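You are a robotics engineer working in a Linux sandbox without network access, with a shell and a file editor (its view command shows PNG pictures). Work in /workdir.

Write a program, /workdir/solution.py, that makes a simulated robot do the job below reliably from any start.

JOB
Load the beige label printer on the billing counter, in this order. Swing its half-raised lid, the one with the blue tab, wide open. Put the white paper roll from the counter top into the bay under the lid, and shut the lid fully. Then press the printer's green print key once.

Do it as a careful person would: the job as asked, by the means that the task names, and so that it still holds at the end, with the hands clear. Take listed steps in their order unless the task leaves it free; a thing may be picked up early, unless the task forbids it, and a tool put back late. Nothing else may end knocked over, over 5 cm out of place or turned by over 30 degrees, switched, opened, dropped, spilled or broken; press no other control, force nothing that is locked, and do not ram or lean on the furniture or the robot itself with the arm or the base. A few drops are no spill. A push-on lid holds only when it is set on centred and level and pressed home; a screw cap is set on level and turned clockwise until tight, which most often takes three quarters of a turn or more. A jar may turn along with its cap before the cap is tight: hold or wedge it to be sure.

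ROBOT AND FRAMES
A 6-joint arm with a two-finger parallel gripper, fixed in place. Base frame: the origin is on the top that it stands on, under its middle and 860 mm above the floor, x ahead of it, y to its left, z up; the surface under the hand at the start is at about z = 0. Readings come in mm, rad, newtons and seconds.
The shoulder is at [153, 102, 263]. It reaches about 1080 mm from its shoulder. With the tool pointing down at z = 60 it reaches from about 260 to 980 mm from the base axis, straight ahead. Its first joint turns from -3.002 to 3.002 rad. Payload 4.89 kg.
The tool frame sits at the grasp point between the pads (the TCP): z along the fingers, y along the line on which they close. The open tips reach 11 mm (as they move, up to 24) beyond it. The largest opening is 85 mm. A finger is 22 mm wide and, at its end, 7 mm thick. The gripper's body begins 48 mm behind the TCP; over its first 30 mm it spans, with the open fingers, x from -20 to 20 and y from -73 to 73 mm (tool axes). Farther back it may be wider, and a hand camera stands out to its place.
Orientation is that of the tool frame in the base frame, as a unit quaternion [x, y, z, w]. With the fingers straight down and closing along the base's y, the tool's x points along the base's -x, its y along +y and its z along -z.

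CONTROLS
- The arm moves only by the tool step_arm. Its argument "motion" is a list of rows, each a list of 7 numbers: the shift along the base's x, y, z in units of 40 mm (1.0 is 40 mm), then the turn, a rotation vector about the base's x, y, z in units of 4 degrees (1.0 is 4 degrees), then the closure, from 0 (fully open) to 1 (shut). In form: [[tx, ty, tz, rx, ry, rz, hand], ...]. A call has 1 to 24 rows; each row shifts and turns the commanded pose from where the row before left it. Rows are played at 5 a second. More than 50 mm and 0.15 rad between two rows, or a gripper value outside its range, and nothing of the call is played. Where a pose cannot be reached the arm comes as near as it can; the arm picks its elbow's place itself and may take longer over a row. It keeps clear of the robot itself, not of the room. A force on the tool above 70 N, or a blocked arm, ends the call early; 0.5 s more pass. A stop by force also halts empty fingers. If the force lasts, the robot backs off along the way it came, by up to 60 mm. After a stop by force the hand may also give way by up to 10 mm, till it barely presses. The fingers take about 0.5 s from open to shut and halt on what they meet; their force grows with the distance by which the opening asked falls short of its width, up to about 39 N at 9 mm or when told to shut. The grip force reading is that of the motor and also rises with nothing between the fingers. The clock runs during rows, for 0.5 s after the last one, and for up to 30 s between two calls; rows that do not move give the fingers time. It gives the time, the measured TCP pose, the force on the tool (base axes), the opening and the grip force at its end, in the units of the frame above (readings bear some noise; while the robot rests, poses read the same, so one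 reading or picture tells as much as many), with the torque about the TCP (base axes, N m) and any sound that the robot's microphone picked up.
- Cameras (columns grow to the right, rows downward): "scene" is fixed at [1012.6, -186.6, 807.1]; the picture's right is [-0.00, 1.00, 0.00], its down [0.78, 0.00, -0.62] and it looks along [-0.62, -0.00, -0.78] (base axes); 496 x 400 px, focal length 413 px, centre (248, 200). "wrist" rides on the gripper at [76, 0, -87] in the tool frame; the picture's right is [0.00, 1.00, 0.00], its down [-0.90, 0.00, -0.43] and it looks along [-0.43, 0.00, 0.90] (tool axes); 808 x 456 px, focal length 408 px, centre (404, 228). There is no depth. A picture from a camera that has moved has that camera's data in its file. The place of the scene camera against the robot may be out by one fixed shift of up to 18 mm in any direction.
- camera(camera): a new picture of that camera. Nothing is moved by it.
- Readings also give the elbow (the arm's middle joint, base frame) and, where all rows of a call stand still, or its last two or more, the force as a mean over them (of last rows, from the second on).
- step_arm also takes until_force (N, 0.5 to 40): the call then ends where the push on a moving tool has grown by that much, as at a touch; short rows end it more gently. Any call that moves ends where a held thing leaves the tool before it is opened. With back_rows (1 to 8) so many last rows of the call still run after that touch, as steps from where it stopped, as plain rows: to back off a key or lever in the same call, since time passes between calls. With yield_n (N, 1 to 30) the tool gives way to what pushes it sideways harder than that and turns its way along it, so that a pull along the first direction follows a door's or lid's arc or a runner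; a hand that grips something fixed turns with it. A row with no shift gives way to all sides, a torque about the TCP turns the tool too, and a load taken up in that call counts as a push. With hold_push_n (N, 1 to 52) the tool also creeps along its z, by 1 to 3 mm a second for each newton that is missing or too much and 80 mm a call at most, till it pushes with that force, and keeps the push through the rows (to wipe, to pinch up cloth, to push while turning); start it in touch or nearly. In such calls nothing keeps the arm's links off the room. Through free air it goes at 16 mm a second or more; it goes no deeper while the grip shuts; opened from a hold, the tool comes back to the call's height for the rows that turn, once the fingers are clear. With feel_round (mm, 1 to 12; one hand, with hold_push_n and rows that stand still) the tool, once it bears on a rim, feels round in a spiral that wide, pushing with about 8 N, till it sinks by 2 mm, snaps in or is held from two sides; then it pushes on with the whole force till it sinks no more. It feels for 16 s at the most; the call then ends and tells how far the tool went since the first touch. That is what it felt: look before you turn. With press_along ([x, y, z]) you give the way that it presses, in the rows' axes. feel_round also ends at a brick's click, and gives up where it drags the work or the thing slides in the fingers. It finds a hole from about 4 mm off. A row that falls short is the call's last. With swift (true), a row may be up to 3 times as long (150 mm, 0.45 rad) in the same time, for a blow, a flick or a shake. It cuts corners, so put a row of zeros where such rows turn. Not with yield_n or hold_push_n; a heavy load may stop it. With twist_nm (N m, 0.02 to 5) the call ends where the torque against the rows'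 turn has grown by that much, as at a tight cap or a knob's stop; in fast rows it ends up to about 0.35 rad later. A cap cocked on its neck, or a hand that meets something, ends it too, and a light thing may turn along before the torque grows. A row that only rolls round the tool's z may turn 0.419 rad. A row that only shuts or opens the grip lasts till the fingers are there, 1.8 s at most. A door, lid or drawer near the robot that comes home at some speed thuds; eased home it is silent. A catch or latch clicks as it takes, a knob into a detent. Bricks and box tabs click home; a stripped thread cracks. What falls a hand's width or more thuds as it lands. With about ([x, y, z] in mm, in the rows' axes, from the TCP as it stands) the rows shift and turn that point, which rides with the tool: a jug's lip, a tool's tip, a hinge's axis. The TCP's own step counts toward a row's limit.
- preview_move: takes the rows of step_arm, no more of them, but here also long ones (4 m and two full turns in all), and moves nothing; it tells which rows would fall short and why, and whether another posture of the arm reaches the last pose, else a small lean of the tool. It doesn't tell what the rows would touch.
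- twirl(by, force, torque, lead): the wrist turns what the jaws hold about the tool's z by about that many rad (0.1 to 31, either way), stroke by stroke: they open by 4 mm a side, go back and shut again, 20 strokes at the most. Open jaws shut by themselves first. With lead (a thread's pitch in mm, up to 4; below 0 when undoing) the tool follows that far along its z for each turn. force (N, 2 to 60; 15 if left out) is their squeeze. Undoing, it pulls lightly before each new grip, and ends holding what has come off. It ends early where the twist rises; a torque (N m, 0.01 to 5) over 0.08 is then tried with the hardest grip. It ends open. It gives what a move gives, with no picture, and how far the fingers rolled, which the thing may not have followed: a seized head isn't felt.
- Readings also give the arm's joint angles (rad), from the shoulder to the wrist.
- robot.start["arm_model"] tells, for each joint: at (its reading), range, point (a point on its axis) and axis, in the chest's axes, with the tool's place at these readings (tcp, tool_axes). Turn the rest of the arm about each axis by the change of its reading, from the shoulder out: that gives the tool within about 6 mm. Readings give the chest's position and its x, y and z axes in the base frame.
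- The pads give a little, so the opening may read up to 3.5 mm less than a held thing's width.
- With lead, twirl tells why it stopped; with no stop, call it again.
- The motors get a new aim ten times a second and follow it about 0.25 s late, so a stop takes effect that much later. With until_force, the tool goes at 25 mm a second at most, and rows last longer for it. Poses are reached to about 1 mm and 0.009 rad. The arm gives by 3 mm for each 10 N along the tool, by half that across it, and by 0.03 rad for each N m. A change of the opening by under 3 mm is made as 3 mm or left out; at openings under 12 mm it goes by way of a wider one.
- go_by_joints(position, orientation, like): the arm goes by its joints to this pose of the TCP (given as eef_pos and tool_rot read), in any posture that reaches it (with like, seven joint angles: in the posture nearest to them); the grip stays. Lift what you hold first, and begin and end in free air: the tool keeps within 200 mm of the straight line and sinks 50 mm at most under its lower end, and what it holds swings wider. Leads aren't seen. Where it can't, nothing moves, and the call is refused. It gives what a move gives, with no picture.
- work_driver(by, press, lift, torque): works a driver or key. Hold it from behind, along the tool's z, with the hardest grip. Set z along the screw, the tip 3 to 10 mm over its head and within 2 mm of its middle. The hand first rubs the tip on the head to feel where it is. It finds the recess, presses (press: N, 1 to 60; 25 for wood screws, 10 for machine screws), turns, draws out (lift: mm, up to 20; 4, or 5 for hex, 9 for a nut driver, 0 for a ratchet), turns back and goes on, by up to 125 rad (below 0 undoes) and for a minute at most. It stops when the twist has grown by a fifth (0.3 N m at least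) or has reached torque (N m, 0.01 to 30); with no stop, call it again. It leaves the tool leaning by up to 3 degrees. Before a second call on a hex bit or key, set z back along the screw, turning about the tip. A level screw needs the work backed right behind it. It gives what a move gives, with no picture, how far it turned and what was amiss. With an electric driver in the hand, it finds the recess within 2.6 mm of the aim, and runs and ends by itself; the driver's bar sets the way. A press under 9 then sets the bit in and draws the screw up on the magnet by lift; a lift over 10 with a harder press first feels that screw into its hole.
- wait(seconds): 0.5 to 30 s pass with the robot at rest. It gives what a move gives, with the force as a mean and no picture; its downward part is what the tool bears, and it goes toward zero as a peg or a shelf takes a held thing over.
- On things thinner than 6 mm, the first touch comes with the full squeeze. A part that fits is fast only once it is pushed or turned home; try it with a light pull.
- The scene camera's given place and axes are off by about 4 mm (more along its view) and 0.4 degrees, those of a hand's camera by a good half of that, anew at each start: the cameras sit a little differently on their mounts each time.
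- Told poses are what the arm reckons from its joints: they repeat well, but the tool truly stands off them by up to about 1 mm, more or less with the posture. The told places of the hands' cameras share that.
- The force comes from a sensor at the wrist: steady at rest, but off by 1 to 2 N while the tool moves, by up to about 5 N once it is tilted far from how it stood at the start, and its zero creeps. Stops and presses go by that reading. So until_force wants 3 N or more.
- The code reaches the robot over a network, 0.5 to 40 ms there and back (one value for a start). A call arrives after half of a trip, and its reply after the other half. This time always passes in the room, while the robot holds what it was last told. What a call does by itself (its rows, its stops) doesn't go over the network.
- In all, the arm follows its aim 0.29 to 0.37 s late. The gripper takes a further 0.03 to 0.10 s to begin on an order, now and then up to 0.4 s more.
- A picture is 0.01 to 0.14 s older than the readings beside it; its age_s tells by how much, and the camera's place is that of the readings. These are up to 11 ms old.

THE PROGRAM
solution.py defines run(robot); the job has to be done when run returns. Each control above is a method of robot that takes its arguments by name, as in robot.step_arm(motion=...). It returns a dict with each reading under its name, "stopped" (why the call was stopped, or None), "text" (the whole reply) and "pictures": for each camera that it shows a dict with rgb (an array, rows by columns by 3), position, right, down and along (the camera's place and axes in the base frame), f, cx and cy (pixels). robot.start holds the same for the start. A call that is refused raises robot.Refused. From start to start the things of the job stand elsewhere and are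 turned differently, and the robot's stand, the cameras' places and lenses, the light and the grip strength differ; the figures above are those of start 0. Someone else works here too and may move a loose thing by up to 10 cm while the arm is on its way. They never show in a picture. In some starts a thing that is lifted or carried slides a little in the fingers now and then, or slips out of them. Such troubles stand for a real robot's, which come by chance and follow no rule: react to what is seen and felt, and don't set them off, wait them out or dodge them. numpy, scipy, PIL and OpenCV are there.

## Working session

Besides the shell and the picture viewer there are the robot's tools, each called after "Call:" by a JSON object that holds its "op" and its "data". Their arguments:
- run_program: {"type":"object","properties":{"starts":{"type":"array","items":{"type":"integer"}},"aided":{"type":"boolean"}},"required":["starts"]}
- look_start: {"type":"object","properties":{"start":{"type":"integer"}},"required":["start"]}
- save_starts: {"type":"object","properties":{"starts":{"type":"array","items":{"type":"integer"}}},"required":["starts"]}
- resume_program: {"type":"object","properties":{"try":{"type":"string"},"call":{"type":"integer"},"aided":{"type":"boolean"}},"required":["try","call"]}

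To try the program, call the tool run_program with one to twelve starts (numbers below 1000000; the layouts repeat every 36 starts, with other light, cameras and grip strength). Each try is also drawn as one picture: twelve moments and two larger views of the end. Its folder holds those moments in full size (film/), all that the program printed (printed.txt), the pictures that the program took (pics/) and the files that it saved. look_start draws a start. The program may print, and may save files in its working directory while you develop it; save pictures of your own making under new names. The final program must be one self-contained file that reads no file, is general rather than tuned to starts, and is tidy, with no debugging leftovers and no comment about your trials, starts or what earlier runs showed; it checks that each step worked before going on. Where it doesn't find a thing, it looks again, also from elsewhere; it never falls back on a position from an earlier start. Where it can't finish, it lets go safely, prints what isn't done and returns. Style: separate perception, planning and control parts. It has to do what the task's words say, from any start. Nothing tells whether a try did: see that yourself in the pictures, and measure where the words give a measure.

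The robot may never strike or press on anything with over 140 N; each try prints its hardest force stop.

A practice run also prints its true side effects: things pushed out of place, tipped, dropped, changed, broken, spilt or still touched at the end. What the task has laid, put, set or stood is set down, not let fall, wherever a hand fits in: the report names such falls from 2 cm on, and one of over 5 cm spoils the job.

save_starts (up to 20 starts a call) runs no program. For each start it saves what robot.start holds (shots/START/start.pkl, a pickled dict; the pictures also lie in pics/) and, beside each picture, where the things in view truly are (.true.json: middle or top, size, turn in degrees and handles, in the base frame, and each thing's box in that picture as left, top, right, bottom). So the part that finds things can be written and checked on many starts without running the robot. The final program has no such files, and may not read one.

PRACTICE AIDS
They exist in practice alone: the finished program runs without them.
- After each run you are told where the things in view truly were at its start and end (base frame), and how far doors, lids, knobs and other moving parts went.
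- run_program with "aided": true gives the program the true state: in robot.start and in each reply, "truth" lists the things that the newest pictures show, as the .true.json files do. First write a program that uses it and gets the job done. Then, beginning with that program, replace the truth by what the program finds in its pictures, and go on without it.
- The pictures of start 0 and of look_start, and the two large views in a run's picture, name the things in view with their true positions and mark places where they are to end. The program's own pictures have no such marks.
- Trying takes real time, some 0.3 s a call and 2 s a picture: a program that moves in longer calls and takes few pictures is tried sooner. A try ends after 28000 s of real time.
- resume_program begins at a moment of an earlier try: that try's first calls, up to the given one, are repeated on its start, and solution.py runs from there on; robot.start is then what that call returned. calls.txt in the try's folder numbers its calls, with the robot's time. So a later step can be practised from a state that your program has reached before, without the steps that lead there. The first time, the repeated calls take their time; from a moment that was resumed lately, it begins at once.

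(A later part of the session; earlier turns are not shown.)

Call:
{"op": "resume_program", "data": {"try": "025_start12", "call": 95, "aided": true}}

```text
start 12: the program ran to its end; ended at 372 s after 158 calls; force stops 0; side effects: none; picture: runs/027_start12/film.png
truly, at the start (base frame, mm): label printer lid middle [470.0, -306.0, 126.0], turned to 30.0 degrees (shut 0.0, open 100.0); thermal paper roll middle [546.0, 33.0, 29.0], turned 179.0 degrees; label printer roll bay top [470.0, -300.0, 8.0], turned 180.0 degrees; label printer print key middle [500.0, -202.0, 85.0], slid to -0.0 (shut 0.0, open 3.0); label printer middle [470.0, -213.0, 43.0], turned 180.0 degrees; label printer plug middle [440.0, -488.0, 150.0], turned 180.0 degrees; card reader pay key middle [690.0, -135.0, 38.0], slid to -0.0 (shut 0.0, open 3.0)
truly, at the end (base frame, mm): label printer lid middle [470.0, -376.0, 158.0], turned to 100.0 degrees (shut 0.0, open 100.0); thermal paper roll middle [366.0, -214.0, 28.0], turned 90.0 degrees; label printer roll bay top [470.0, -300.0, 8.0], turned 180.0 degrees; label printer print key middle [500.0, -202.0, 85.0], slid to -0.0 (shut 0.0, open 3.0); label printer middle [470.0, -213.0, 43.0], turned 180.0 degrees; label printer plug middle [440.0, -488.0, 150.0], turned 180.0 degrees; label printer cord middle [442.0, -444.0, 35.0]; note checker middle [130.0, -310.0, 65.0], turned 180.0 degrees; banknote middle [229.0, -31.0, 0.0], its own corners [[298.0, 2.0, 0.0], [159.0, 0.0, 0.0], [159.0, -64.0, 0.0], [299.0, -62.0, 0.0]], 100% lying open; note checker plug middle [130.0, -488.0, 150.0], turned 180.0 degrees; card reader pay key middle [690.0, -135.0, 38.0], slid to -0.0 (shut 0.0, open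 3.0); note checker cord middle [132.0, -452.0, 37.0]; card reader middle [710.0, -215.0, 48.0], turned 180.0 degrees
truly, parts that move: label printer lid turns from 0 (shut) to 100 (open) degrees: 30 at the start, 30 to 100 on the way, 100 at the end; label printer print key slides from 0 (shut) to 3 (open) mm: -0 at the start, -0 to -0 on the way, -0 at the end; card reader pay key slides from 0 (shut) to 3 (open) mm: -0 at the start, -0 to -0 on the way, -0 at the end; lost drawer slides from 0 (shut) to 336 (open) mm: 0 at the start, 0 to 0 on the way, 0 at the end; note checker power switch turns from 0 (shut) to 50 (open) degrees: 0 at the start, 0 to 0 on the way, 0 at the end
   loaded [([-2.0, 62.0, 37.0], 0, 63.0)]
DROP (48, 250, 0, 10) -> [([75.0, 218.0, 35.0], 15, 111.0)] t 192.2
The roll slipped out of the fingers; looking for it again.
   loaded [([0.0, 63.0, 37.0], 0, 109.0)] t 241.3 printer [ 469. -363.   -0.  100.]
DROP (-90, 150, 0, 10) -> [([-104.0, 149.0, 28.0], 90, 90.0)] t 264.1
The roll slipped out of the fingers; looking for it again.
Stopped, as the paper roll could not be set into the bay. Not done: put the roll into the bay, shut the lid, press the print key.
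```

```bash
cd /workdir && grep -v preview runs/027_start12/log.txt | cut -c1-200 | grep -v nudge | sed -n '4,/bay_is_loaded/p'; grep -c preview runs/027_start12/log.txt
```

```text
   picture 2 scene
    find_rolls [((True, [198.4, 6.6, 28.5, 0.0, -0.0, 0.0]), 1.03), ((False, [-34.4, -782.2, 28.5, 37.3, 0.0, -0.0]), 0.67), ((False, [234.1, -515.8, 28.5, 54.9, 0.0, -0.0]), 0.63)]
143.4 move<move<travel<look_from 19  [246.9, 8.9, 212.7] F [0.0, -0.9, -0.5] gap 84.8 q7 2.594   
   picture 3 wrist
    find_rolls [((True, [219.5, 13.4, 28.5, 0.0, 0.0, 0.0]), 1.06)]
    grasps (240, [(-60, 35.0, 85.0, 51.0), (-75, 35.0, 85.0, 51.0), (-90, 35.0, 85.0, 51.0)])
148.2 move<move<take_roll<bring_roll 14  [220.0, 13.6, 95.8] F [0.4, -2.2, 0.7] gap 84.8 q7 2.534   
   picture 4 wrist
150.8 feel<take_roll<bring_roll<load_roll 5 {'until_force': 5.0} [219.4, 13.8, 51.0] F [-0.5, -2.0, -1.0] gap 84.8 q7 2.522   
154.7 move<move<bring_roll<load_roll 7  [219.5, 13.6, 162.9] F [-0.4, -2.3, -2.3] gap 55.5 q7 2.532   
158.6 move<move<bring_roll<load_roll 16  [462.9, -306.6, 162.6] F [-0.3, -0.9, -1.5] gap 55.5 q7 1.63   
163.6 feel<set_down<bring_roll<load_roll 11 {'until_force': 4.0} [463.4, -307.4, 63.0] F [-0.6, -1.2, -1.1] gap 55.5 q7 1.63 stopped in row 11: the force on the tool changed by as much   
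168.8 move<move<travel<look_from 17  [470.7, -213.4, 330.5] F [0.1, 0.6, -0.2] gap 63.6 q7 0.805   
   picture 5 wrist
    track_printer (('', [469.4, -363.6, -0.3, 100.3]), 0.89)
    bay_is_loaded True
51
```

```bash
cd /workdir; ls; ls runs | tail -5; wc -l src/*; cat build.sh; grep -n "DROP" runs/027_start12/log.txt
```

```text
__pycache__
build.sh
dev
pics
runs
shots
solution.py
src
src_v1
start0
023_start12
024_start12
025_start12
026_start12
027_start12
   44 src/a_head.py
  189 src/b_things.py
  304 src/c_perception.py
  192 src/d_planning.py
   92 src/e_control.py
  251 src/f_job.py
 1072 total
#!/bin/bash
cd /workdir; cat src/[a-f]_*.py "$@" > solution.py; python -m py_compile solution.py && wc -l solution.py
49:DROP 48 250 0 10
108:DROP -90 150 0 10
```

```bash
cd /workdir; cat src/a_head.py src/b_things.py src/c_perception.py
```

```text
"""Load the label printer: open the lid, set the paper roll in, shut the lid, press the print key.

Lengths are in mm and angles in degrees. The printer's own frame has its origin on the counter under
the middle of the lid's hinge, u along the hinge, v toward the printer's front and z up.
"""
import copy
import itertools
from collections import namedtuple

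import cv2
import numpy as np
from scipy.spatial.transform import Rotation

UP = np.array([0.0, 0.0, 1.0])


def unit(vectors):
    return vectors / np.maximum(np.linalg.norm(vectors, axis=-1, keepdims=True), 1e-9)


def about_x(degrees):
    c, s = np.cos(np.radians(degrees)), np.sin(np.radians(degrees))
    return np.array([[1.0, 0.0, 0.0], [0.0, c, -s], [0.0, s, c]])


def about_y(degrees):
    c, s = np.cos(np.radians(degrees)), np.sin(np.radians(degrees))
    return np.array([[c, 0.0, s], [0.0, 1.0, 0.0], [-s, 0.0, c]])


def about_z(degrees):
    c, s = np.cos(np.radians(degrees)), np.sin(np.radians(degrees))
    return np.array([[c, -s, 0.0], [s, c, 0.0], [0.0, 0.0, 1.0]])


def wrap(degrees):
    return (degrees + 180.0) % 360.0 - 180.0


def circle(count):
    angles = np.linspace(0.0, 2.0 * np.pi, count, endpoint=False)
    return np.column_stack([np.cos(angles), np.sin(angles)])


# ======================================================================================================
# The shapes of the things
# ======================================================================================================

PALE, GREEN, BLUE, WHITE = range(4)  # colour features of a picture

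Box = namedtuple("Box", "low high colour on_lid")
Outline = namedtuple("Outline", "handles pixels normals colours")

HINGE_HEIGHT = 92.0
BODY_HEIGHT = 85.0
BAY_MIDDLE = np.array([0.0, 64.0, 8.0])
BAY_HALF_WIDTH = 57.0
LID_HALF_THICKNESS = 4.0
LID_HALF_RAISED = 30.0
LID_WIDE_OPEN = 100.0
KEY_MIDDLE = np.array([30.0, 162.0, 90.0])
KEY_FRONT = 166.0
KEY_TRAVEL = 3.0
TAB_MIDDLE = np.array([0.0, 120.0, 15.0])  # in the lid's frame
TRAY_HEIGHT = 12.0

FITTINGS = [
    Box((-50, 184, 0), (50, 304, TRAY_HEIGHT), PALE, False),  # tray
    Box((18, 158.5, BODY_HEIGHT), (42, KEY_FRONT, 92), GREEN, False),  # print key
    Box((-63, 1, -3.5), (63, 127, 3.5), PALE, True),  # lid
    Box((-20, 115, 3.5), (20, 125, 24), BLUE, True),  # tab
]
EDGE_ROUNDING = 0.5  # rounded edges draw the outline in by so much
SOLID_PRINTER = [box._replace(low=np.add(box.low, EDGE_ROUNDING), high=np.subtract(box.high, EDGE_ROUNDING))
                 for box in FITTINGS + [Box((-65, -1, 0), (65, 184, BODY_HEIGHT), PALE, False)]]
HOLLOW_PRINTER = FITTINGS + [
    Box((-65, -1, 0), (65, 129, BAY_MIDDLE[2]), PALE, False),
    Box((-65, 121, 0), (65, 184, BODY_HEIGHT), PALE, False),
    Box((-65, -1, 0), (65, 7, BODY_HEIGHT), PALE, False),
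    Box((-65, -1, 0), (-57, 129, BODY_HEIGHT), PALE, False),
    Box((57, -1, 0), (65, 129, BODY_HEIGHT), PALE, False),
]

ROLL_RADIUS = 28.0
ROLL_LENGTH = 57.0
CORE_RADIUS = 6.0


def sample_box_edges(boxes):
    """Points along all edges of the boxes, with their directions and the number of their box."""
    samples = []
    for number, box in enumerate(boxes):
        spacing = 7.0 if box.colour == PALE else 2.5
        corners = np.array(list(itertools.product(*zip(box.low, box.high))), float)
        for a, b in itertools.combinations(corners, 2):
            if np.count_nonzero(a - b) == 1:
                count = max(1, int(np.linalg.norm(b - a) / spacing) - 1)
                samples += [(a + (b - a) * (k + 1) / (count + 1), unit(b - a), number) for k in range(count)]
    return tuple(np.array(column) for column in zip(*samples))


class Printer:
    """The printer at a place: params are the hinge's x and y, the turn about z and the lid's angle."""

    EDGE_POINTS, EDGE_WAYS, EDGE_BOXES = sample_box_edges(SOLID_PRINTER)
    COLOURS = np.array([box.colour for box in SOLID_PRINTER] + [-1])  # box -1 is the background
    ON_LID = np.array([box.on_lid for box in SOLID_PRINTER])[EDGE_BOXES]

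    def __init__(self, params):
        self.params = np.array(params, float)
        x, y, self.yaw, self.lid = self.params
        self.origin = np.array([x, y, 0.0])
        self.axes = about_z(self.yaw)
        self.front = self.axes[:, 1]

    def with_params(self, params):
        return Printer(params)

    def with_lid(self, angle):
        return Printer([*self.params[:3], angle])

    def frame(self, on_lid):
        if on_lid:
            return self.origin + HINGE_HEIGHT * UP, self.axes @ about_x(self.lid)
        return self.origin, self.axes

    def to_base(self, points, on_lid=False):
        origin, axes = self.frame(on_lid)
        return origin + np.asarray(points, float) @ axes.T

    def to_own(self, points, on_lid=False):
        origin, axes = self.frame(on_lid)
        return (np.asarray(points, float) - origin) @ axes

    def holds(self, roll):
        """Whether the roll is down in the bay."""
        offset = self.to_own(roll.bottom) - BAY_MIDDLE
        return bool(np.abs(offset[:2]).max() < BAY_HALF_WIDTH - ROLL_RADIUS / 2 and offset[2] < ROLL_RADIUS)

    def cast(self, eye, rays, boxes):
        """For each unit ray, the number of the first box that it meets (or -1) and the distance."""
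        first, distance = np.full(len(rays), -1), np.full(len(rays), np.inf)
        for number, box in enumerate(boxes):
            start, ways = self.to_own(eye, box.on_lid), rays @ self.frame(box.on_lid)[1] + 1e-12
            to_low, to_high = (box.low - start) / ways, (box.high - start) / ways
            enter, leave = np.minimum(to_low, to_high).max(1), np.maximum(to_low, to_high).min(1)
            met = (enter > 0) & (enter <= leave) & (enter < distance)
            first[met], distance[met] = number, enter[met]
        return first, distance

    def hides(self, eye, points, boxes=HOLLOW_PRINTER):
        return self.cast(eye, unit(points - eye), boxes)[1] < np.linalg.norm(points - eye, axis=1) - 1.5

    def level_under(self, points):
        """The height of the surface on which a thing at each place would rest: the printer's or the counter's."""
        own = self.to_own(points)[..., :2]
        return np.max([box.high[2] * np.all((own >= box.low[:2]) & (own <= box.high[:2]), axis=-1)
                       for box in HOLLOW_PRINTER if not box.on_lid], axis=0)

    def clearance(self, points):
        """The least distance of the points from the printer, below 0 if one is inside."""
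        least = np.inf
        for box in HOLLOW_PRINTER:
            own = self.to_own(points, box.on_lid)
            beyond = np.maximum(box.low - own, own - box.high)
            distance = np.linalg.norm(np.maximum(beyond, 0), axis=1) + np.minimum(beyond.max(1), 0)
            least = min(least, distance.min())
        return least

    def place(self, handles, shift=0.0):
        points = self.EDGE_POINTS[handles] + shift * self.EDGE_WAYS[handles]
        return np.where(self.ON_LID[handles, None], self.to_base(points, True), self.to_base(points))

    def outline(self, view):
        """The visible edges at which one colour borders another, with outward normals."""
        handles = np.arange(len(self.EDGE_POINTS))
        points = self.place(handles)
        handles = handles[view.sees(points) & ~self.hides(view.eye, points, SOLID_PRINTER)]
        pixels, boxes = view.project(self.place(handles)), self.EDGE_BOXES[handles]
        normals = unit(view.project(self.place(handles, 1.0)) - pixels)[:, ::-1] * (1, -1)
        ahead = self.cast(view.eye, view.rays(pixels + 0.3 * normals), SOLID_PRINTER)[0]
        behind = self.cast(view.eye, view.rays(pixels - 0.3 * normals), SOLID_PRINTER)[0]
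        normals[ahead == boxes] *= -1
        beyond, colours = np.where(ahead == boxes, behind, ahead), self.COLOURS[boxes]
        keep = ((ahead == boxes) != (behind == boxes)) & ((colours != PALE) | (beyond == -1))
        return Outline(handles[keep], pixels[keep], normals[keep], colours[keep])


class Roll:
    """The paper roll, upright or lying: params are its middle, a lying one's heading and its lean about x and y."""

    BOTTOM_RIM, TOP_RIM = (np.column_stack([ROLL_RADIUS * circle(36), np.full(36, side * ROLL_LENGTH / 2)])
                           for side in (-1, 1))
    LOOP_POINTS = 60

    def __init__(self, params, upright, printer):
        self.params = np.pad(np.array(params, float), (0, 6 - len(params)))
        self.middle, self.heading = self.params[:3], self.params[3]
        self.upright, self.printer = upright, printer
        lean = about_x(self.params[4]) @ about_y(self.params[5])
        self.axes = lean if upright else lean @ about_z(self.heading + 90) @ about_x(90)
        self.top = self.middle + ROLL_LENGTH / 2 * lean[:, 2]
        self.bottom = self.top - ROLL_LENGTH * UP  # as if it did not lean

    def with_params(self, params):
        return Roll(params, self.upright, self.printer)

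    def place(self, handles):
        return self.middle + handles @ self.axes.T

    def loop(self, view, rims):
        """Points spread evenly round the rims as the picture shows them, and their outward normals."""
        pixels = view.project(self.place(rims))
        order = cv2.convexHull(pixels.astype(np.float32), returnPoints=False)[:, 0]
        corners, pixels = rims[order], pixels[order]
        sides = np.roll(pixels, -1, axis=0) - pixels
        ends = np.concatenate([[0.0], np.cumsum(np.linalg.norm(sides, axis=1))])
        spots = np.interp(np.linspace(0, ends[-1], self.LOOP_POINTS, endpoint=False), ends, np.arange(len(ends)))
        side = spots.astype(int)
        handles = corners[side] + (spots - side)[:, None] * (np.roll(corners, -1, axis=0) - corners)[side]
        return handles, unit(sides[side])[:, ::-1] * (1, -1)

    def outline(self, view):
        """The silhouette and an upright roll's top rim, as far as the printer does not hide them."""
        loops = [self.loop(view, np.vstack([self.BOTTOM_RIM, self.TOP_RIM]))]
        if self.upright:
            loops.append(self.loop(view, self.TOP_RIM))
        handles, normals = (np.vstack(column) for column in zip(*loops))
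        points = self.place(handles)
        keep = view.sees(points) & ~self.printer.hides(view.eye, points + 6.0 * UP)
        return Outline(handles[keep], view.project(points[keep]), normals[keep], np.full(keep.sum(), WHITE))


# ======================================================================================================
# Perception
# ======================================================================================================

Sighting = namedtuple("Sighting", "thing quality")

EDGE_CONTRAST = np.array([0.07, 0.10, 0.10, 0.06])  # least step across an edge, for each colour feature
FULL_CONTRAST = np.array([0.30, 0.40, 0.50, 0.50])
COLOUR_WEIGHTS = {PALE: 2.0, GREEN: 1.0, BLUE: 1.0}
PRINTER_GLIMPSED, PRINTER_SEEN = 0.45, 0.62  # qualities at which a fit is worth a closer look, or counts
ROLL_GLIMPSED, ROLL_SEEN, ROLL_PLAIN = 0.60, 0.80, 0.92
PRINTER_SPREAD = (30.0, 30.0, 10.0, 10.0)
MOUNTING_SPREAD = (2.5, 2.5, 5.0, 0.25, 0.25, 0.25)
RESTING_SPREAD = (30.0, 30.0, 0.2, 30.0, 0.1, 0.1)
LEANING_SPREAD = (30.0, 30.0, 4.0, 30.0, 8.0, 8.0)
SEARCH_RADIUS = (180.0, 1000.0)  # about the base axis


class View:
    """A picture with its camera's geometry.

    The colour features are logarithms, so that their differences depend on neither the brightness nor
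    the colour cast of the camera.
    """

    def __init__(self, picture):
        self.told_eye = np.array(picture["position"], float)
        self.told_axes = np.array([picture["right"], picture["down"], picture["along"]], float)
        self.eye, self.axes = self.told_eye, self.told_axes
        self.focal = float(picture["f"])
        self.centre = np.array([picture["cx"], picture["cy"]], float) - 0.5
        rgb = cv2.GaussianBlur(np.asarray(picture["rgb"], np.float32), (0, 0), 0.7)
        red, green, blue = np.moveaxis(np.log(rgb + 10.0), 2, 0)
        self.features = np.stack([(green + blue) / 2 - red, green - (2 * red + blue) / 3, blue - red, blue])
        self.size = np.array(rgb.shape[1::-1])

    def corrected(self, mounting):
        """This view with the camera shifted (mm) and turned (degrees) from its told place, in its own axes."""
        view = copy.copy(self)
        view.eye = self.told_eye + mounting[:3] @ self.told_axes
        view.axes = Rotation.from_rotvec(mounting[3:], degrees=True).as_matrix() @ self.told_axes
        return view

    def project(self, points):
        own = (points - self.eye) @ self.axes.T
        return self.centre + self.focal * own[..., :2] / np.maximum(own[..., 2:], 1.0)

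    def sees(self, points):
        pixels = self.project(points)
        return np.all((pixels > 3) & (pixels < self.size - 4), axis=-1) & ((points - self.eye) @ self.axes[2] > 20)

    def rays(self, pixels):
        return unit((pixels - self.centre) / self.focal @ self.axes[:2] + self.axes[2])

    def on_level(self, pixels, height):
        """Where the pixels' rays meet the level plane at this height."""
        rays = self.rays(pixels)
        return self.eye + rays * ((height - self.eye[2]) / np.minimum(rays[..., 2:], -1e-3))

    def pixels_per_mm(self, points):
        return self.focal / np.maximum((points - self.eye) @ self.axes[2], 20.0)

    def sample(self, colours, pixels):
        """The colour features at these pixels, interpolated."""
        pixels = np.clip(pixels, 0, self.size - 1.001)
        whole = pixels.astype(int)
        (x, y), (dx, dy), f = np.moveaxis(whole, -1, 0), np.moveaxis(pixels - whole, -1, 0), self.features
        return ((f[colours, y, x] * (1 - dx) + f[colours, y, x + 1] * dx) * (1 - dy)
                + (f[colours, y + 1, x] * (1 - dx) + f[colours, y + 1, x + 1] * dx) * dy)

    def find_edges(self, outline, reach):
        """How far along each normal the feature falls most, in pixels, and whether that is a clear edge."""
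        steps = np.arange(-np.ceil(reach) - 1.5, np.ceil(reach) + 1.6, 0.5)
        lines = outline.pixels[:, None] + steps[:, None] * outline.normals[:, None]
        along = outline.normals[:, None, ::-1] * (1, -1)
        profile = np.mean([self.sample(outline.colours[:, None], lines + k * along) for k in (-1.5, 0, 1.5)], axis=0)
        fall, steps = profile[:, :-6] - profile[:, 6:], steps[3:-3]
        best = np.argmax(fall * (1 - 0.3 * (steps / steps[-1]) ** 2), axis=1)
        clear = (fall[np.arange(len(best)), best] > EDGE_CONTRAST[outline.colours]) & (np.abs(steps[best]) < steps[-1])
        return steps[best], clear

    def spots(self, colour, count):
        """The pixels of the small spots that stand out most in a colour feature."""
        feature = self.features[colour]
        width = int(self.size[0] / 22)
        contrast = cv2.GaussianBlur(feature, (0, 0), width / 16) - cv2.blur(feature, (2 * width, 2 * width))
        peaks = (contrast == cv2.dilate(contrast, np.ones((width, width)))) & (contrast > 0.15)
        found = []
        for y, x in sorted(np.argwhere(peaks), key=lambda peak: -contrast[tuple(peak)])[:count]:
            labels = cv2.connectedComponents((contrast > 0.6 * contrast[y, x]).astype(np.uint8))[1]
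            found.append(np.argwhere(labels == labels[y, x]).mean(0)[::-1])
        return found


def edge_misfits(thing, view, reach, nudged):
    """For each point of the outline: how far off its edge lies, how each nudge moves it, and how far was sought."""
    outline = thing.outline(view)
    if len(outline.pixels) < 12:
        return np.zeros(0), np.zeros((0, len(nudged))), np.zeros(0)
    reach = max(2.5, reach * np.median(view.pixels_per_mm(thing.place(outline.handles))))
    offsets, clear = view.find_edges(outline, reach)
    moved = np.array([other_view.project(other.place(outline.handles)) for other, other_view in nudged])
    slopes = np.sum((moved - outline.pixels) * outline.normals, axis=2).T
    return offsets[clear], slopes[clear], np.full(clear.sum(), reach)


def fit_params(stage, prior, spread, reaches):
    """The params at which the outlines lie on the pictures' edges; stage turns them into pairs of thing and view.

    spread is how unsure each param is; reaches are how far, in mm, edges are sought in each round.
    """
    params, stiffness = prior, 1.0 / np.square(spread)
    for reach in reaches:
        nudged = zip(*(stage(params + nudge) for nudge in np.eye(len(params))))
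        misfits = [edge_misfits(*pair, reach, others) for pair, others in zip(stage(params), nudged)]
        offsets, slopes, sought = (np.concatenate(column) for column in zip(*misfits))
        step = np.zeros(len(params))
        for width in (sought, sought / 2, sought / 4):
            weights = 0.25 / (1 + ((offsets - slopes @ step) / np.maximum(width, 1.0)) ** 2) ** 2
            step = np.linalg.solve(slopes.T @ (weights[:, None] * slopes) + np.diag(stiffness),
                                   slopes.T @ (weights * offsets) + stiffness * (prior - params))
        params = params + step
    return params


def fit_outline(thing, view, spread, reaches):
    return thing.with_params(fit_params(lambda p: [(thing.with_params(p), view)], thing.params, spread, reaches))


def outline_support(thing, view, slack):
    """The outline, and which of its points lie within slack mm of an edge of the picture."""
    outline = thing.outline(view)
    if len(outline.pixels) < 12:
        return outline, np.zeros(len(outline.pixels), bool)
    slack = max(1.0, slack * np.median(view.pixels_per_mm(thing.place(outline.handles))))
    offsets, clear = view.find_edges(outline, slack + 3.0)
    return outline, clear & (np.abs(offsets) <= slack)


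def best_of(sightings):
    return max(sightings, key=lambda sighting: sighting.quality, default=Sighting(None, 0.0))


def mean_by_colour(values, colours):
    """A mean over the printer's outline in which each colour has its weight however many points it has."""
    seen = [colour for colour in COLOUR_WEIGHTS if np.count_nonzero(colours == colour) > 3]
    if PALE not in seen or len(seen) < 2:
        return 0.0
    return np.average([values[colours == c].mean() for c in seen], weights=[COLOUR_WEIGHTS[c] for c in seen])


def printer_likeness(printer, view):
    """A rough measure, forgiving of a few mm, of how well the colours on both sides of the outline fit."""
    outline = printer.outline(view)
    depth = np.where(outline.colours == PALE, 8.0, 3.0) * view.pixels_per_mm(printer.place(outline.handles))
    across = depth[:, None] * outline.normals
    fall = view.sample(outline.colours, outline.pixels - across) - view.sample(outline.colours, outline.pixels + across)
    return mean_by_colour(np.clip(fall / FULL_CONTRAST[outline.colours], -1, 1), outline.colours)


def fit_printer(view, guess):
    printer = fit_outline(guess, view, PRINTER_SPREAD, (14, 10, 7, 4, 3, 3))
    outline, supported = outline_support(printer, view, 2.0)
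    return Sighting(printer, mean_by_colour(supported, outline.colours))


def track_printer(view, guess):
    """The printer near where it is believed to be, with the lid at any angle."""
    first = fit_printer(view, guess)
    lids = sorted((first.thing.with_lid(angle) for angle in np.arange(0.0, LID_WIDE_OPEN + 1, 2.5)),
                  key=lambda candidate: -printer_likeness(candidate, view))
    return best_of([first] + [fit_printer(view, candidate) for candidate in lids[:3]])


def calibrate(views, printer):
    """The printer and the hand camera's mounting error that together explain all of that camera's views."""
    def stage(params):
        return [(Printer(params[:4]), view.corrected(params[4:])) for view in views]

    params = fit_params(stage, np.pad(printer.params, (0, 6)), PRINTER_SPREAD + MOUNTING_SPREAD, (14, 10, 7, 4, 3, 3))
    return Printer(params[:4]), params[4:]


def find_printer(view, lid):
    """The printer anywhere in the picture: it is tried at all turns about each green or blue spot."""
    model = Printer([0.0, 0.0, 0.0, lid])
    guesses = []
    for colour, anchor in ((GREEN, KEY_MIDDLE), (BLUE, model.to_base(TAB_MIDDLE, on_lid=True))):
        for pixel in view.spots(colour, 5):
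            point = view.on_level(pixel, anchor[2])
            if SEARCH_RADIUS[0] < np.linalg.norm(point[:2]) < SEARCH_RADIUS[1]:
                turns = [Printer([*(point - about_z(yaw) @ anchor)[:2], yaw, lid]) for yaw in range(-180, 180, 6)]
                guesses.append(max(((printer_likeness(p, view), p) for p in turns), key=lambda pair: pair[0]))
    guesses.sort(key=lambda pair: -pair[0])
    return best_of([track_printer(view, guess) for _, guess in guesses[:3]])


def white_spots(view, printer, near, radius, count):
    """The middles of roll-sized white spots, as pixels, within a radius of a place."""
    step = int(view.size[0] / 130)
    pixels = np.moveaxis(np.mgrid[:view.size[1]:step, :view.size[0]:step][::-1], 0, -1).astype(float)
    low, high = (view.on_level(pixels, level + ROLL_LENGTH / 2) for level in (0.0, BODY_HEIGHT))
    points = np.where(printer.level_under(high)[..., None] >= BODY_HEIGHT, high, low)
    size = (ROLL_RADIUS * view.pixels_per_mm(points))[..., None, None]
    inner = pixels[..., None, :] + size * np.vstack([0.4 * circle(6), 0.8 * circle(10)])
    outer = pixels[..., None, :] + size * 1.6 * circle(14)
    inner_white, outer_white = view.sample(WHITE, inner), view.sample(WHITE, outer)
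    contrast = (np.quantile(inner_white, 0.2, axis=-1) + inner_white.mean(-1)
                - np.quantile(outer_white, 0.7, axis=-1) - outer_white.mean(-1)) / 2
    from_base = np.linalg.norm(points[..., :2], axis=-1)
    contrast[(np.linalg.norm((points - near)[..., :2], axis=-1) > radius) | (from_base < SEARCH_RADIUS[0])
             | (from_base > SEARCH_RADIUS[1]) | (np.median(view.sample(PALE, inner), axis=-1) < -0.35)] = -np.inf
    found = []
    while len(found) < count and contrast.max() > 0.0:
        best = np.unravel_index(np.argmax(contrast), contrast.shape)
        found.append(pixels[best])
        contrast[np.linalg.norm(pixels - pixels[best], axis=-1) < 1.3 * size[best].item()] = -np.inf
    return found


def whiter_than_printer(view, printer, points):
    """Whether the picture at each point is brighter and less yellow than the printer's top."""
    beige = view.project(printer.to_base([(u, v, BODY_HEIGHT) for u in (-55, -20, 5, 55) for v in (138, 148, 176)]))
    brighter, bluer = (view.sample(colour, view.project(points)) - np.median(view.sample(colour, beige))
                       for colour in (WHITE, BLUE))
    return brighter + 2.0 * bluer > 0.08


def bay_is_loaded(view, printer):
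    """Whether white paper shows in the open bay."""
    across = np.linspace(-45.0, 45.0, 19)
    points = printer.to_base(BAY_MIDDLE + [(u, v, ROLL_LENGTH - 3.0) for u in across for v in across])
    return whiter_than_printer(view, printer, points).mean() > 0.06


def roll_quality(roll, view):
    """How well the picture bears out the roll's outline, its plain white paper and, if upright, its core."""
    outline, supported = outline_support(roll, view, 1.2)
    rings = [roll.top + radius * np.column_stack([circle(16), np.zeros(16)]) for radius in (2.5, 13.0, 22.0)]
    if roll.printer.level_under(roll.middle) > 0 and whiter_than_printer(view, roll.printer, rings[1]).mean() < 0.3:
        return 0.0
    if roll.upright:
        core, *paper = (view.sample(WHITE, view.project(ring)) for ring in rings)
        core_shows = np.clip((np.quantile(paper, 0.15) - core.mean()) / 0.25, 0, 1)
        return 0.8 * supported.sum() / max(len(supported), 1.5 * Roll.LOOP_POINTS) + 0.45 * core_shows - 0.15
    strips = roll.place(np.array([[(across, np.sqrt(ROLL_RADIUS ** 2 - across ** 2), along)
                                   for along in np.linspace(-22, 22, 30)] for across in np.linspace(-16, 16, 9)]))
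    roughness = np.abs(np.diff(view.sample(WHITE, view.project(strips)), axis=1)).mean()
    return supported.sum() / max(len(supported), 0.7 * Roll.LOOP_POINTS) - np.clip(20 * (roughness - 0.015), 0, 0.5)


def settle_roll(view, guess, resting):
    """The roll near a guess, either resting flat on the surface below it or at any height and lean."""
    if resting:
        guess = guess.with_params([*guess.middle[:2], guess.printer.level_under(guess.middle) + ROLL_LENGTH / 2,
                                   guess.heading])
    roll = fit_outline(guess, view, RESTING_SPREAD if resting else LEANING_SPREAD, (14, 9, 5, 3))
    return Sighting(roll, roll_quality(roll, view) - (0.0 if resting else 0.08))


def track_roll(view, guess):
    """The roll near where it is believed to be."""
    low = abs(guess.bottom[2] - guess.printer.level_under(guess.middle)) < 15.0
    first = settle_roll(view, guess, resting=low)
    if low and ROLL_GLIMPSED - 0.15 < first.quality < ROLL_PLAIN:
        return best_of([first, settle_roll(view, first.thing, resting=False)])
    return first


def fit_roll(view, pixel, printer):
    """The upright or lying roll that best explains a white spot, on the counter or on top of something."""
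    sightings = []
    for height in (0.0, BODY_HEIGHT, BODY_HEIGHT / 2):
        middle = view.on_level(pixel, height + ROLL_LENGTH / 2)
        under_top = view.on_level(pixel, height + ROLL_LENGTH) - ROLL_LENGTH / 2 * UP
        guesses = [Roll(point, True, printer) for point in (middle, under_top)]
        guesses += [Roll([*(middle + under_top) / 2, heading], False, printer) for heading in range(0, 180, 30)]
        sightings += [track_roll(view, guess) for guess in guesses]
        if best_of(sightings).quality > ROLL_PLAIN:
            break
    return best_of(sightings)


def find_rolls(view, printer, near=np.zeros(3), radius=np.inf, count=4):
    """All that looks like the roll within a radius of a place, the best first."""
    sightings = [fit_roll(view, pixel, printer) for pixel in white_spots(view, printer, near, radius, count)]
    return sorted((s for s in sightings if s.quality >= ROLL_GLIMPSED), key=lambda sighting: -sighting.quality)


def clutter(view, points):
    """The share of the points at which the picture shows something other than the brown counter."""
    counter = np.quantile(view.features[PALE, ::8, ::8], 0.2)
    return np.mean(view.sample(PALE, view.project(points)) > counter + 0.3)


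def label_shows(view, printer):
    """Whether a printed label lies on the tray, whose middle is then much whiter than its sides."""
    def whiteness(across):
        points = [(u, v, TRAY_HEIGHT) for u in across for v in np.linspace(220, 275, 12)]
        return np.median(view.sample(WHITE, view.project(printer.to_base(points))))

    return whiteness(np.linspace(-22, 22, 9)) - whiteness((-42, -39, 39, 42)) > 0.2
```

```bash
cd /workdir; cat src/d_planning.py src/e_control.py
```

```text
# ======================================================================================================
# Planning
# ======================================================================================================

Pose = namedtuple("Pose", "position axes")
Grasp = namedtuple("Grasp", "pose gap yaw pitch hold")  # hold: the TCP's height over the roll's bottom
Carry = namedtuple("Carry", "lift across lower")
LidPush = namedtuple("LidPush", "gap approach swing finish")
KeyPress = namedtuple("KeyPress", "approach touch")

FINGERS_DOWN = np.array([[0.0, 1.0, 0.0], [1.0, 0.0, 0.0], [0.0, 0.0, -1.0]])
WIDEST_GAP = 85.0
RELEASE_GAP = ROLL_LENGTH + 6.0
FINGER_HALF_WIDTH = 11.0
FINGERTIP_THICKNESS = 7.0

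TRAVEL_HEIGHT = 280.0  # of the TCP: above the open lid
CARRY_HEIGHT = 112.0  # of the roll's bottom: above the print key
HOVER_HEIGHT = 45.0  # above the grasp
LOOKOUT = np.array([450.0, 0.0, 400.0])
LEAST_CLEARANCE = 2.5
KEY_RUN_UP = 5.0
GRASP_PITCHES = (0.0, 12.0, 22.0, 35.0)
PITCH_IN_BAY = 22.0  # the most that the bay's rim allows
WRIST_BEHIND_TCP = 200.0
WRIST_FROM_BASE = 320.0  # any nearer, and the arm is apt to meet its own stand


def tool_axes(yaw, pitch=0.0):
    """Fingers down with the hand camera toward +y, the wrist leaning that way by pitch, all turned by yaw."""
    return about_z(yaw) @ about_x(-pitch) @ FINGERS_DOWN


def yaw_of(axes):
    return np.degrees(np.arctan2(axes[1, 1], axes[0, 1]))


def outward_yaw(point):
    """The yaw at which the hand camera is on the side away from the robot's base."""
    return np.degrees(np.arctan2(point[1], point[0])) - 90.0


def shifted(pose, shift):
    return Pose(pose.position + shift, pose.axes)


def raised_to(pose, height):
    return shifted(pose, max(0.0, height - pose.position[2]) * UP)


def tip_length(gap):
    return np.interp(gap, (0.0, 58.0, WIDEST_GAP), (24.0, 19.5, 11.0))


def tips_at(point, axes, gap):
    return Pose(point - tip_length(gap) * axes[:, 2], axes)


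def hand_points(pose, gap):
    """Points on the outside of the fingers, the gripper's body and the hand camera."""
    tip = tip_length(gap)
    depths = np.linspace(-78.0, tip, 20)
    knots = (-78.0, -48.0, tip - 51.0, tip)
    half_x = np.interp(depths, knots, (20.0, 20.0, 13.0, FINGER_HALF_WIDTH))
    half_y = np.interp(depths, knots, (65.0, gap / 2 + 31.0, gap / 2 + 31.0, gap / 2 + FINGERTIP_THICKNESS))
    points = [np.column_stack([x * half_x, y * half_y, depths]) for x in (-1, 0, 1) for y in (-1, 1)]
    points.append(list(itertools.product((-65.0, -30.0, 54.0, 76.0, 98.0), (-25.0, 0.0, 25.0), (-107.0, -70.0))))
    return pose.position + np.vstack(points) @ pose.axes.T


def crossings(start, goal):
    """Straight paths between two poses, the wrist turning the short way round or, to spare its limit, the long."""
    short = wrap(yaw_of(goal.axes) - yaw_of(start.axes))
    tilt = Rotation.from_matrix(about_z(-short) @ goal.axes @ start.axes.T).as_rotvec()
    for turn in (short, short - np.copysign(360.0, short)):
        yield [Pose(start.position + share * (goal.position - start.position),
                    about_z(share * turn) @ Rotation.from_rotvec(share * tilt).as_matrix() @ start.axes)
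               for share in (1 / 3, 2 / 3)] + [goal]


def routes(start, goal):
    """Paths through free air: up, across and down."""
    if np.linalg.norm(goal.position - start.position) < 60.0 and np.allclose(goal.axes, start.axes, atol=0.1):
        yield [goal]
    up = raised_to(start, TRAVEL_HEIGHT)
    for crossing in crossings(up, raised_to(goal, TRAVEL_HEIGHT)):
        yield [up] + crossing + [goal]


def views_of_printer(printer, yaw=0.0, forward=150.0):
    """Poses from which the hand camera shows the printer."""
    for across, pitch in ((0, 0), (40, 0), (-40, 0), (0, 15)):
        yield Pose(printer.to_base((across, forward, 330.0)), tool_axes(printer.yaw + yaw, pitch))


def views_from_above(place, printer):
    """Poses from which the hand camera looks down on a roll at this place; slanted ones reach nearer or farther."""
    for axes in [tool_axes(printer.yaw)] + [tool_axes(outward_yaw(place), pitch) for pitch in (0, 15, 30, -15)]:
        yield Pose(place - 190.0 * axes[:, 2], axes)


def lid_openings(printer):
    """Ways to reach under the lid with shut fingers and swing it up to its stop."""
    for last_pitch, across in itertools.product((20.0, 35.0), (0.0, 35.0, -35.0)):
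        def under(angle, along, below):
            pitch = np.interp(angle, (LID_HALF_RAISED, LID_WIDE_OPEN), (50.0, last_pitch))
            point = printer.with_lid(angle).to_base((across, along, -below), on_lid=True)
            return tips_at(point, tool_axes(printer.yaw, pitch), 0.0)

        swing = [under(angle, 112.0, 15.0) for angle in np.linspace(printer.lid, LID_WIDE_OPEN - 4.0, 8)]
        yield LidPush(0.0, under(printer.lid, 160.0, 27.0), [under(printer.lid, 112.0, 27.0)] + swing,
                      under(LID_WIDE_OPEN + 1.0, 112.0, 15.0))


def lid_closings(printer):
    """Ways to reach behind the lid, astride its tab or beside it, and swing it down."""
    for pitch, (across, gap) in itertools.product((0.0, 15.0, 30.0), ((0.0, 60.0), (44.0, 0.0), (-44.0, 0.0))):
        axes = tool_axes(printer.yaw, pitch)

        def upon(angle):
            point = printer.with_lid(angle).to_base((across, 108.0, LID_HALF_THICKNESS), on_lid=True)
            return tips_at(point - FINGER_HALF_WIDTH * axes[:, 0], axes, gap)

        swing = [upon(angle) for angle in np.linspace(printer.lid + 11.0 + pitch / 6, 4.0, 11)]
        yield LidPush(gap, shifted(swing[0], -55.0 * axes[:, 2]), swing, upon(-4.0))


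def lid_lift(pose, gap):
    """How far the fingertips' front edge is above the top of a shut lid."""
    edge = pose.position + tip_length(gap) * pose.axes[:, 2] + FINGER_HALF_WIDTH * pose.axes[:, 0]
    return edge[2] - HINGE_HEIGHT - LID_HALF_THICKNESS


def key_presses(printer):
    """Ways to set the shut fingertips on the printer's top in front of the key, one upright edge toward it."""
    spot = printer.to_base((KEY_MIDDLE[0], KEY_FRONT + KEY_RUN_UP, BODY_HEIGHT))
    corners = np.array([(x * FINGER_HALF_WIDTH, y * FINGERTIP_THICKNESS, 0.0) for x in (-1, 1) for y in (-1, 1)])
    for yaw in (25.0, -25.0, 155.0, -155.0):
        axes = tool_axes(printer.yaw + yaw)
        leading = min(corners @ axes.T, key=lambda corner: corner @ printer.front)
        touching = tips_at(spot - leading, axes, 0.0)
        yield KeyPress(shifted(touching, 20.0 * UP), shifted(touching, -7.0 * UP))


def holds_on(roll, printer):
    """The yaws and heights at which the fingers can close on the roll, each with a cost."""
    if roll.upright:
        return [(yaw, hold, cost) for yaw in printer.yaw + np.arange(-180, 180, 15)
                for hold, cost in ((51.0, 0.0), (64.0, 20.0))]
    by_sides = [(roll.heading + turn, hold, cost) for turn in (0, 180) for hold, cost in ((49.0, 0.0), (62.0, 20.0))]
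    by_ends = [(roll.heading + turn, 42.0, 30.0) for turn in (90, 270)]
    return by_sides + by_ends


def grasp_cost(grasp, printer, view):
    """Low for a wide, straight grasp, turned as in the bay, with nothing near the fingers and room for the wrist."""
    beside = np.array(list(itertools.product((-11.0, 0.0, 11.0), (-56.0, -47.0, -38.0, 38.0, 47.0, 56.0), (16.0,))))
    wrist = grasp.pose.position - WRIST_BEHIND_TCP * grasp.pose.axes[:, 2]
    return (60.0 * clutter(view, grasp.pose.position + beside @ tool_axes(grasp.yaw).T)
            + max(0.0, WRIST_FROM_BASE - np.linalg.norm(wrist[:2]))
            + abs(abs(wrap(grasp.yaw - printer.yaw)) - 45.0) / 20.0
            + grasp.pitch / 2.0 + (WIDEST_GAP - grasp.gap) / 3.0)


def grasps(roll, printer, view):
    """Ways to take the roll that keep clear of the printer, the best first. Near the base the wrist leans out."""
    ranked = []
    for (yaw, hold, cost), gap, pitch in itertools.product(holds_on(roll, printer), (WIDEST_GAP, 70.0), GRASP_PITCHES):
        if pitch and abs(wrap(yaw - outward_yaw(roll.middle))) > 90.0:
            continue
        grasp = Grasp(Pose(roll.bottom + hold * UP, tool_axes(yaw, pitch)), gap, yaw, pitch, hold)
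        hand = np.vstack([hand_points(grasp.pose, gap), hand_points(grasp.pose, 2 * ROLL_RADIUS)])
        clearance = printer.clearance(np.vstack([hand + rise * UP for rise in (0.0, 40.0, 80.0)]))
        if clearance >= LEAST_CLEARANCE:
            ranked.append((cost + max(0.0, 12.0 - clearance) + grasp_cost(grasp, printer, view), grasp))
    return [grasp for _, grasp in sorted(ranked, key=lambda pair: pair[0])]


def carries(grasp, printer):
    """Ways from a grasp to the bay's floor. The fingers fit into the bay only along its diagonals."""
    bottom = grasp.pose.position[2] - grasp.hold
    lift = raised_to(grasp.pose, max(CARRY_HEIGHT, bottom + 25.0) + grasp.hold)
    floor = printer.to_base(BAY_MIDDLE) + grasp.hold * UP
    pitch = min(grasp.pitch, PITCH_IN_BAY)
    for yaw in sorted((printer.yaw + 45.0, printer.yaw - 45.0), key=lambda yaw: abs(wrap(yaw - grasp.yaw))):
        lean = (BODY_HEIGHT - floor[2]) * np.tan(np.radians(pitch)) * about_z(yaw)[:, 1]
        lower = Pose(floor - lean, tool_axes(yaw, pitch))
        over = raised_to(lower, lift.position[2])
        for crossing in crossings(lift, shifted(over, 60.0 * printer.front)):
            yield Carry(lift, crossing + [over], lower)


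# ======================================================================================================
# Control
# ======================================================================================================

SHIFT_UNIT = 40.0
TURN_UNIT = 4.0
ROWS_PER_CALL = 24
TURN_PER_ROW = 7.0
ARRIVAL_TOLERANCE = 5.0


class Unfinished(Exception):
    """The job cannot be taken further."""


class Arm:
    """The robot, driven along paths of poses."""

    def __init__(self, robot):
        self.robot = robot
        self.reading = robot.start
        self.closure = float(np.clip(1.0 - self.gap / WIDEST_GAP, 0.0, 1.0))
        self.clicks = 0

    @property
    def pose(self):
        return Pose(np.array(self.reading["eef_pos"], float), Rotation.from_quat(self.reading["tool_rot"]).as_matrix())

    @property
    def gap(self):
        return self.reading["finger_gap"]

    def rows(self, path, step, turn_step):
        rows = []
        for start, goal in zip([self.pose] + path, path):
            shift = goal.position - start.position
            turn = Rotation.from_matrix(goal.axes @ start.axes.T).as_rotvec(degrees=True)
            count = int(max(1, np.ceil(np.linalg.norm(shift) / step), np.ceil(np.linalg.norm(turn) / turn_step)))
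            rows += [[*(shift / count / SHIFT_UNIT).tolist(), *(turn / count / TURN_UNIT).tolist(), self.closure]] * count
        return rows

    def play(self, rows, **stops):
        """Play rows to their end, unless something stops them; tells whether they all ran."""
        for first in range(0, len(rows), ROWS_PER_CALL):
            self.reading = self.robot.step_arm(motion=rows[first:first + ROWS_PER_CALL], **stops)
            self.clicks += str(self.reading.get("heard") or "").count("click")
            if self.reading["stopped"]:
                return False
        return True

    def reaches(self, path):
        return "fall short" not in self.robot.preview_move(motion=self.rows(path, np.inf, np.inf))["text"]

    def route(self, goal, onward=()):
        """A path through free air to a pose from which the onward poses are in reach as well, or None."""
        return next((path for path in routes(self.pose, goal) if self.reaches(path + list(onward))), None)

    def move(self, path, step=40.0):
        """Follow a path and settle; tells whether the tool got to its end."""
        ran = self.play(self.rows(path + path[-1:], step, TURN_PER_ROW))
        return ran and np.linalg.norm(self.pose.position - path[-1].position) < ARRIVAL_TOLERANCE

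    def feel(self, path, force, step=10.0):
        """Follow a path slowly till the tool meets a force; tells whether it got to the end without."""
        return self.play(self.rows(path, step, TURN_PER_ROW), until_force=force)

    def shift(self, shift):
        return self.move([shifted(self.pose, shift)], step=20.0)

    def nudge(self, shift):
        self.play([[*(shift / SHIFT_UNIT).tolist(), 0.0, 0.0, 0.0, self.closure]])

    def travel(self, goals):
        """Go to the first of these poses that is in reach; tells whether there was one."""
        path = next(filter(None, map(self.route, goals)), None)
        if path and not self.move(path):
            raise Unfinished("the arm was held up on its way")
        return path is not None

    def set_gap(self, gap):
        closure = 1.0 - gap / WIDEST_GAP
        if abs(closure - self.closure) > 0.01:
            self.closure = closure
            self.nudge(np.zeros(3))

    def wait(self, seconds):
        self.reading = self.robot.wait(seconds=seconds)

    def picture(self, camera):
        return self.robot.camera(camera=camera)["pictures"][camera]
```

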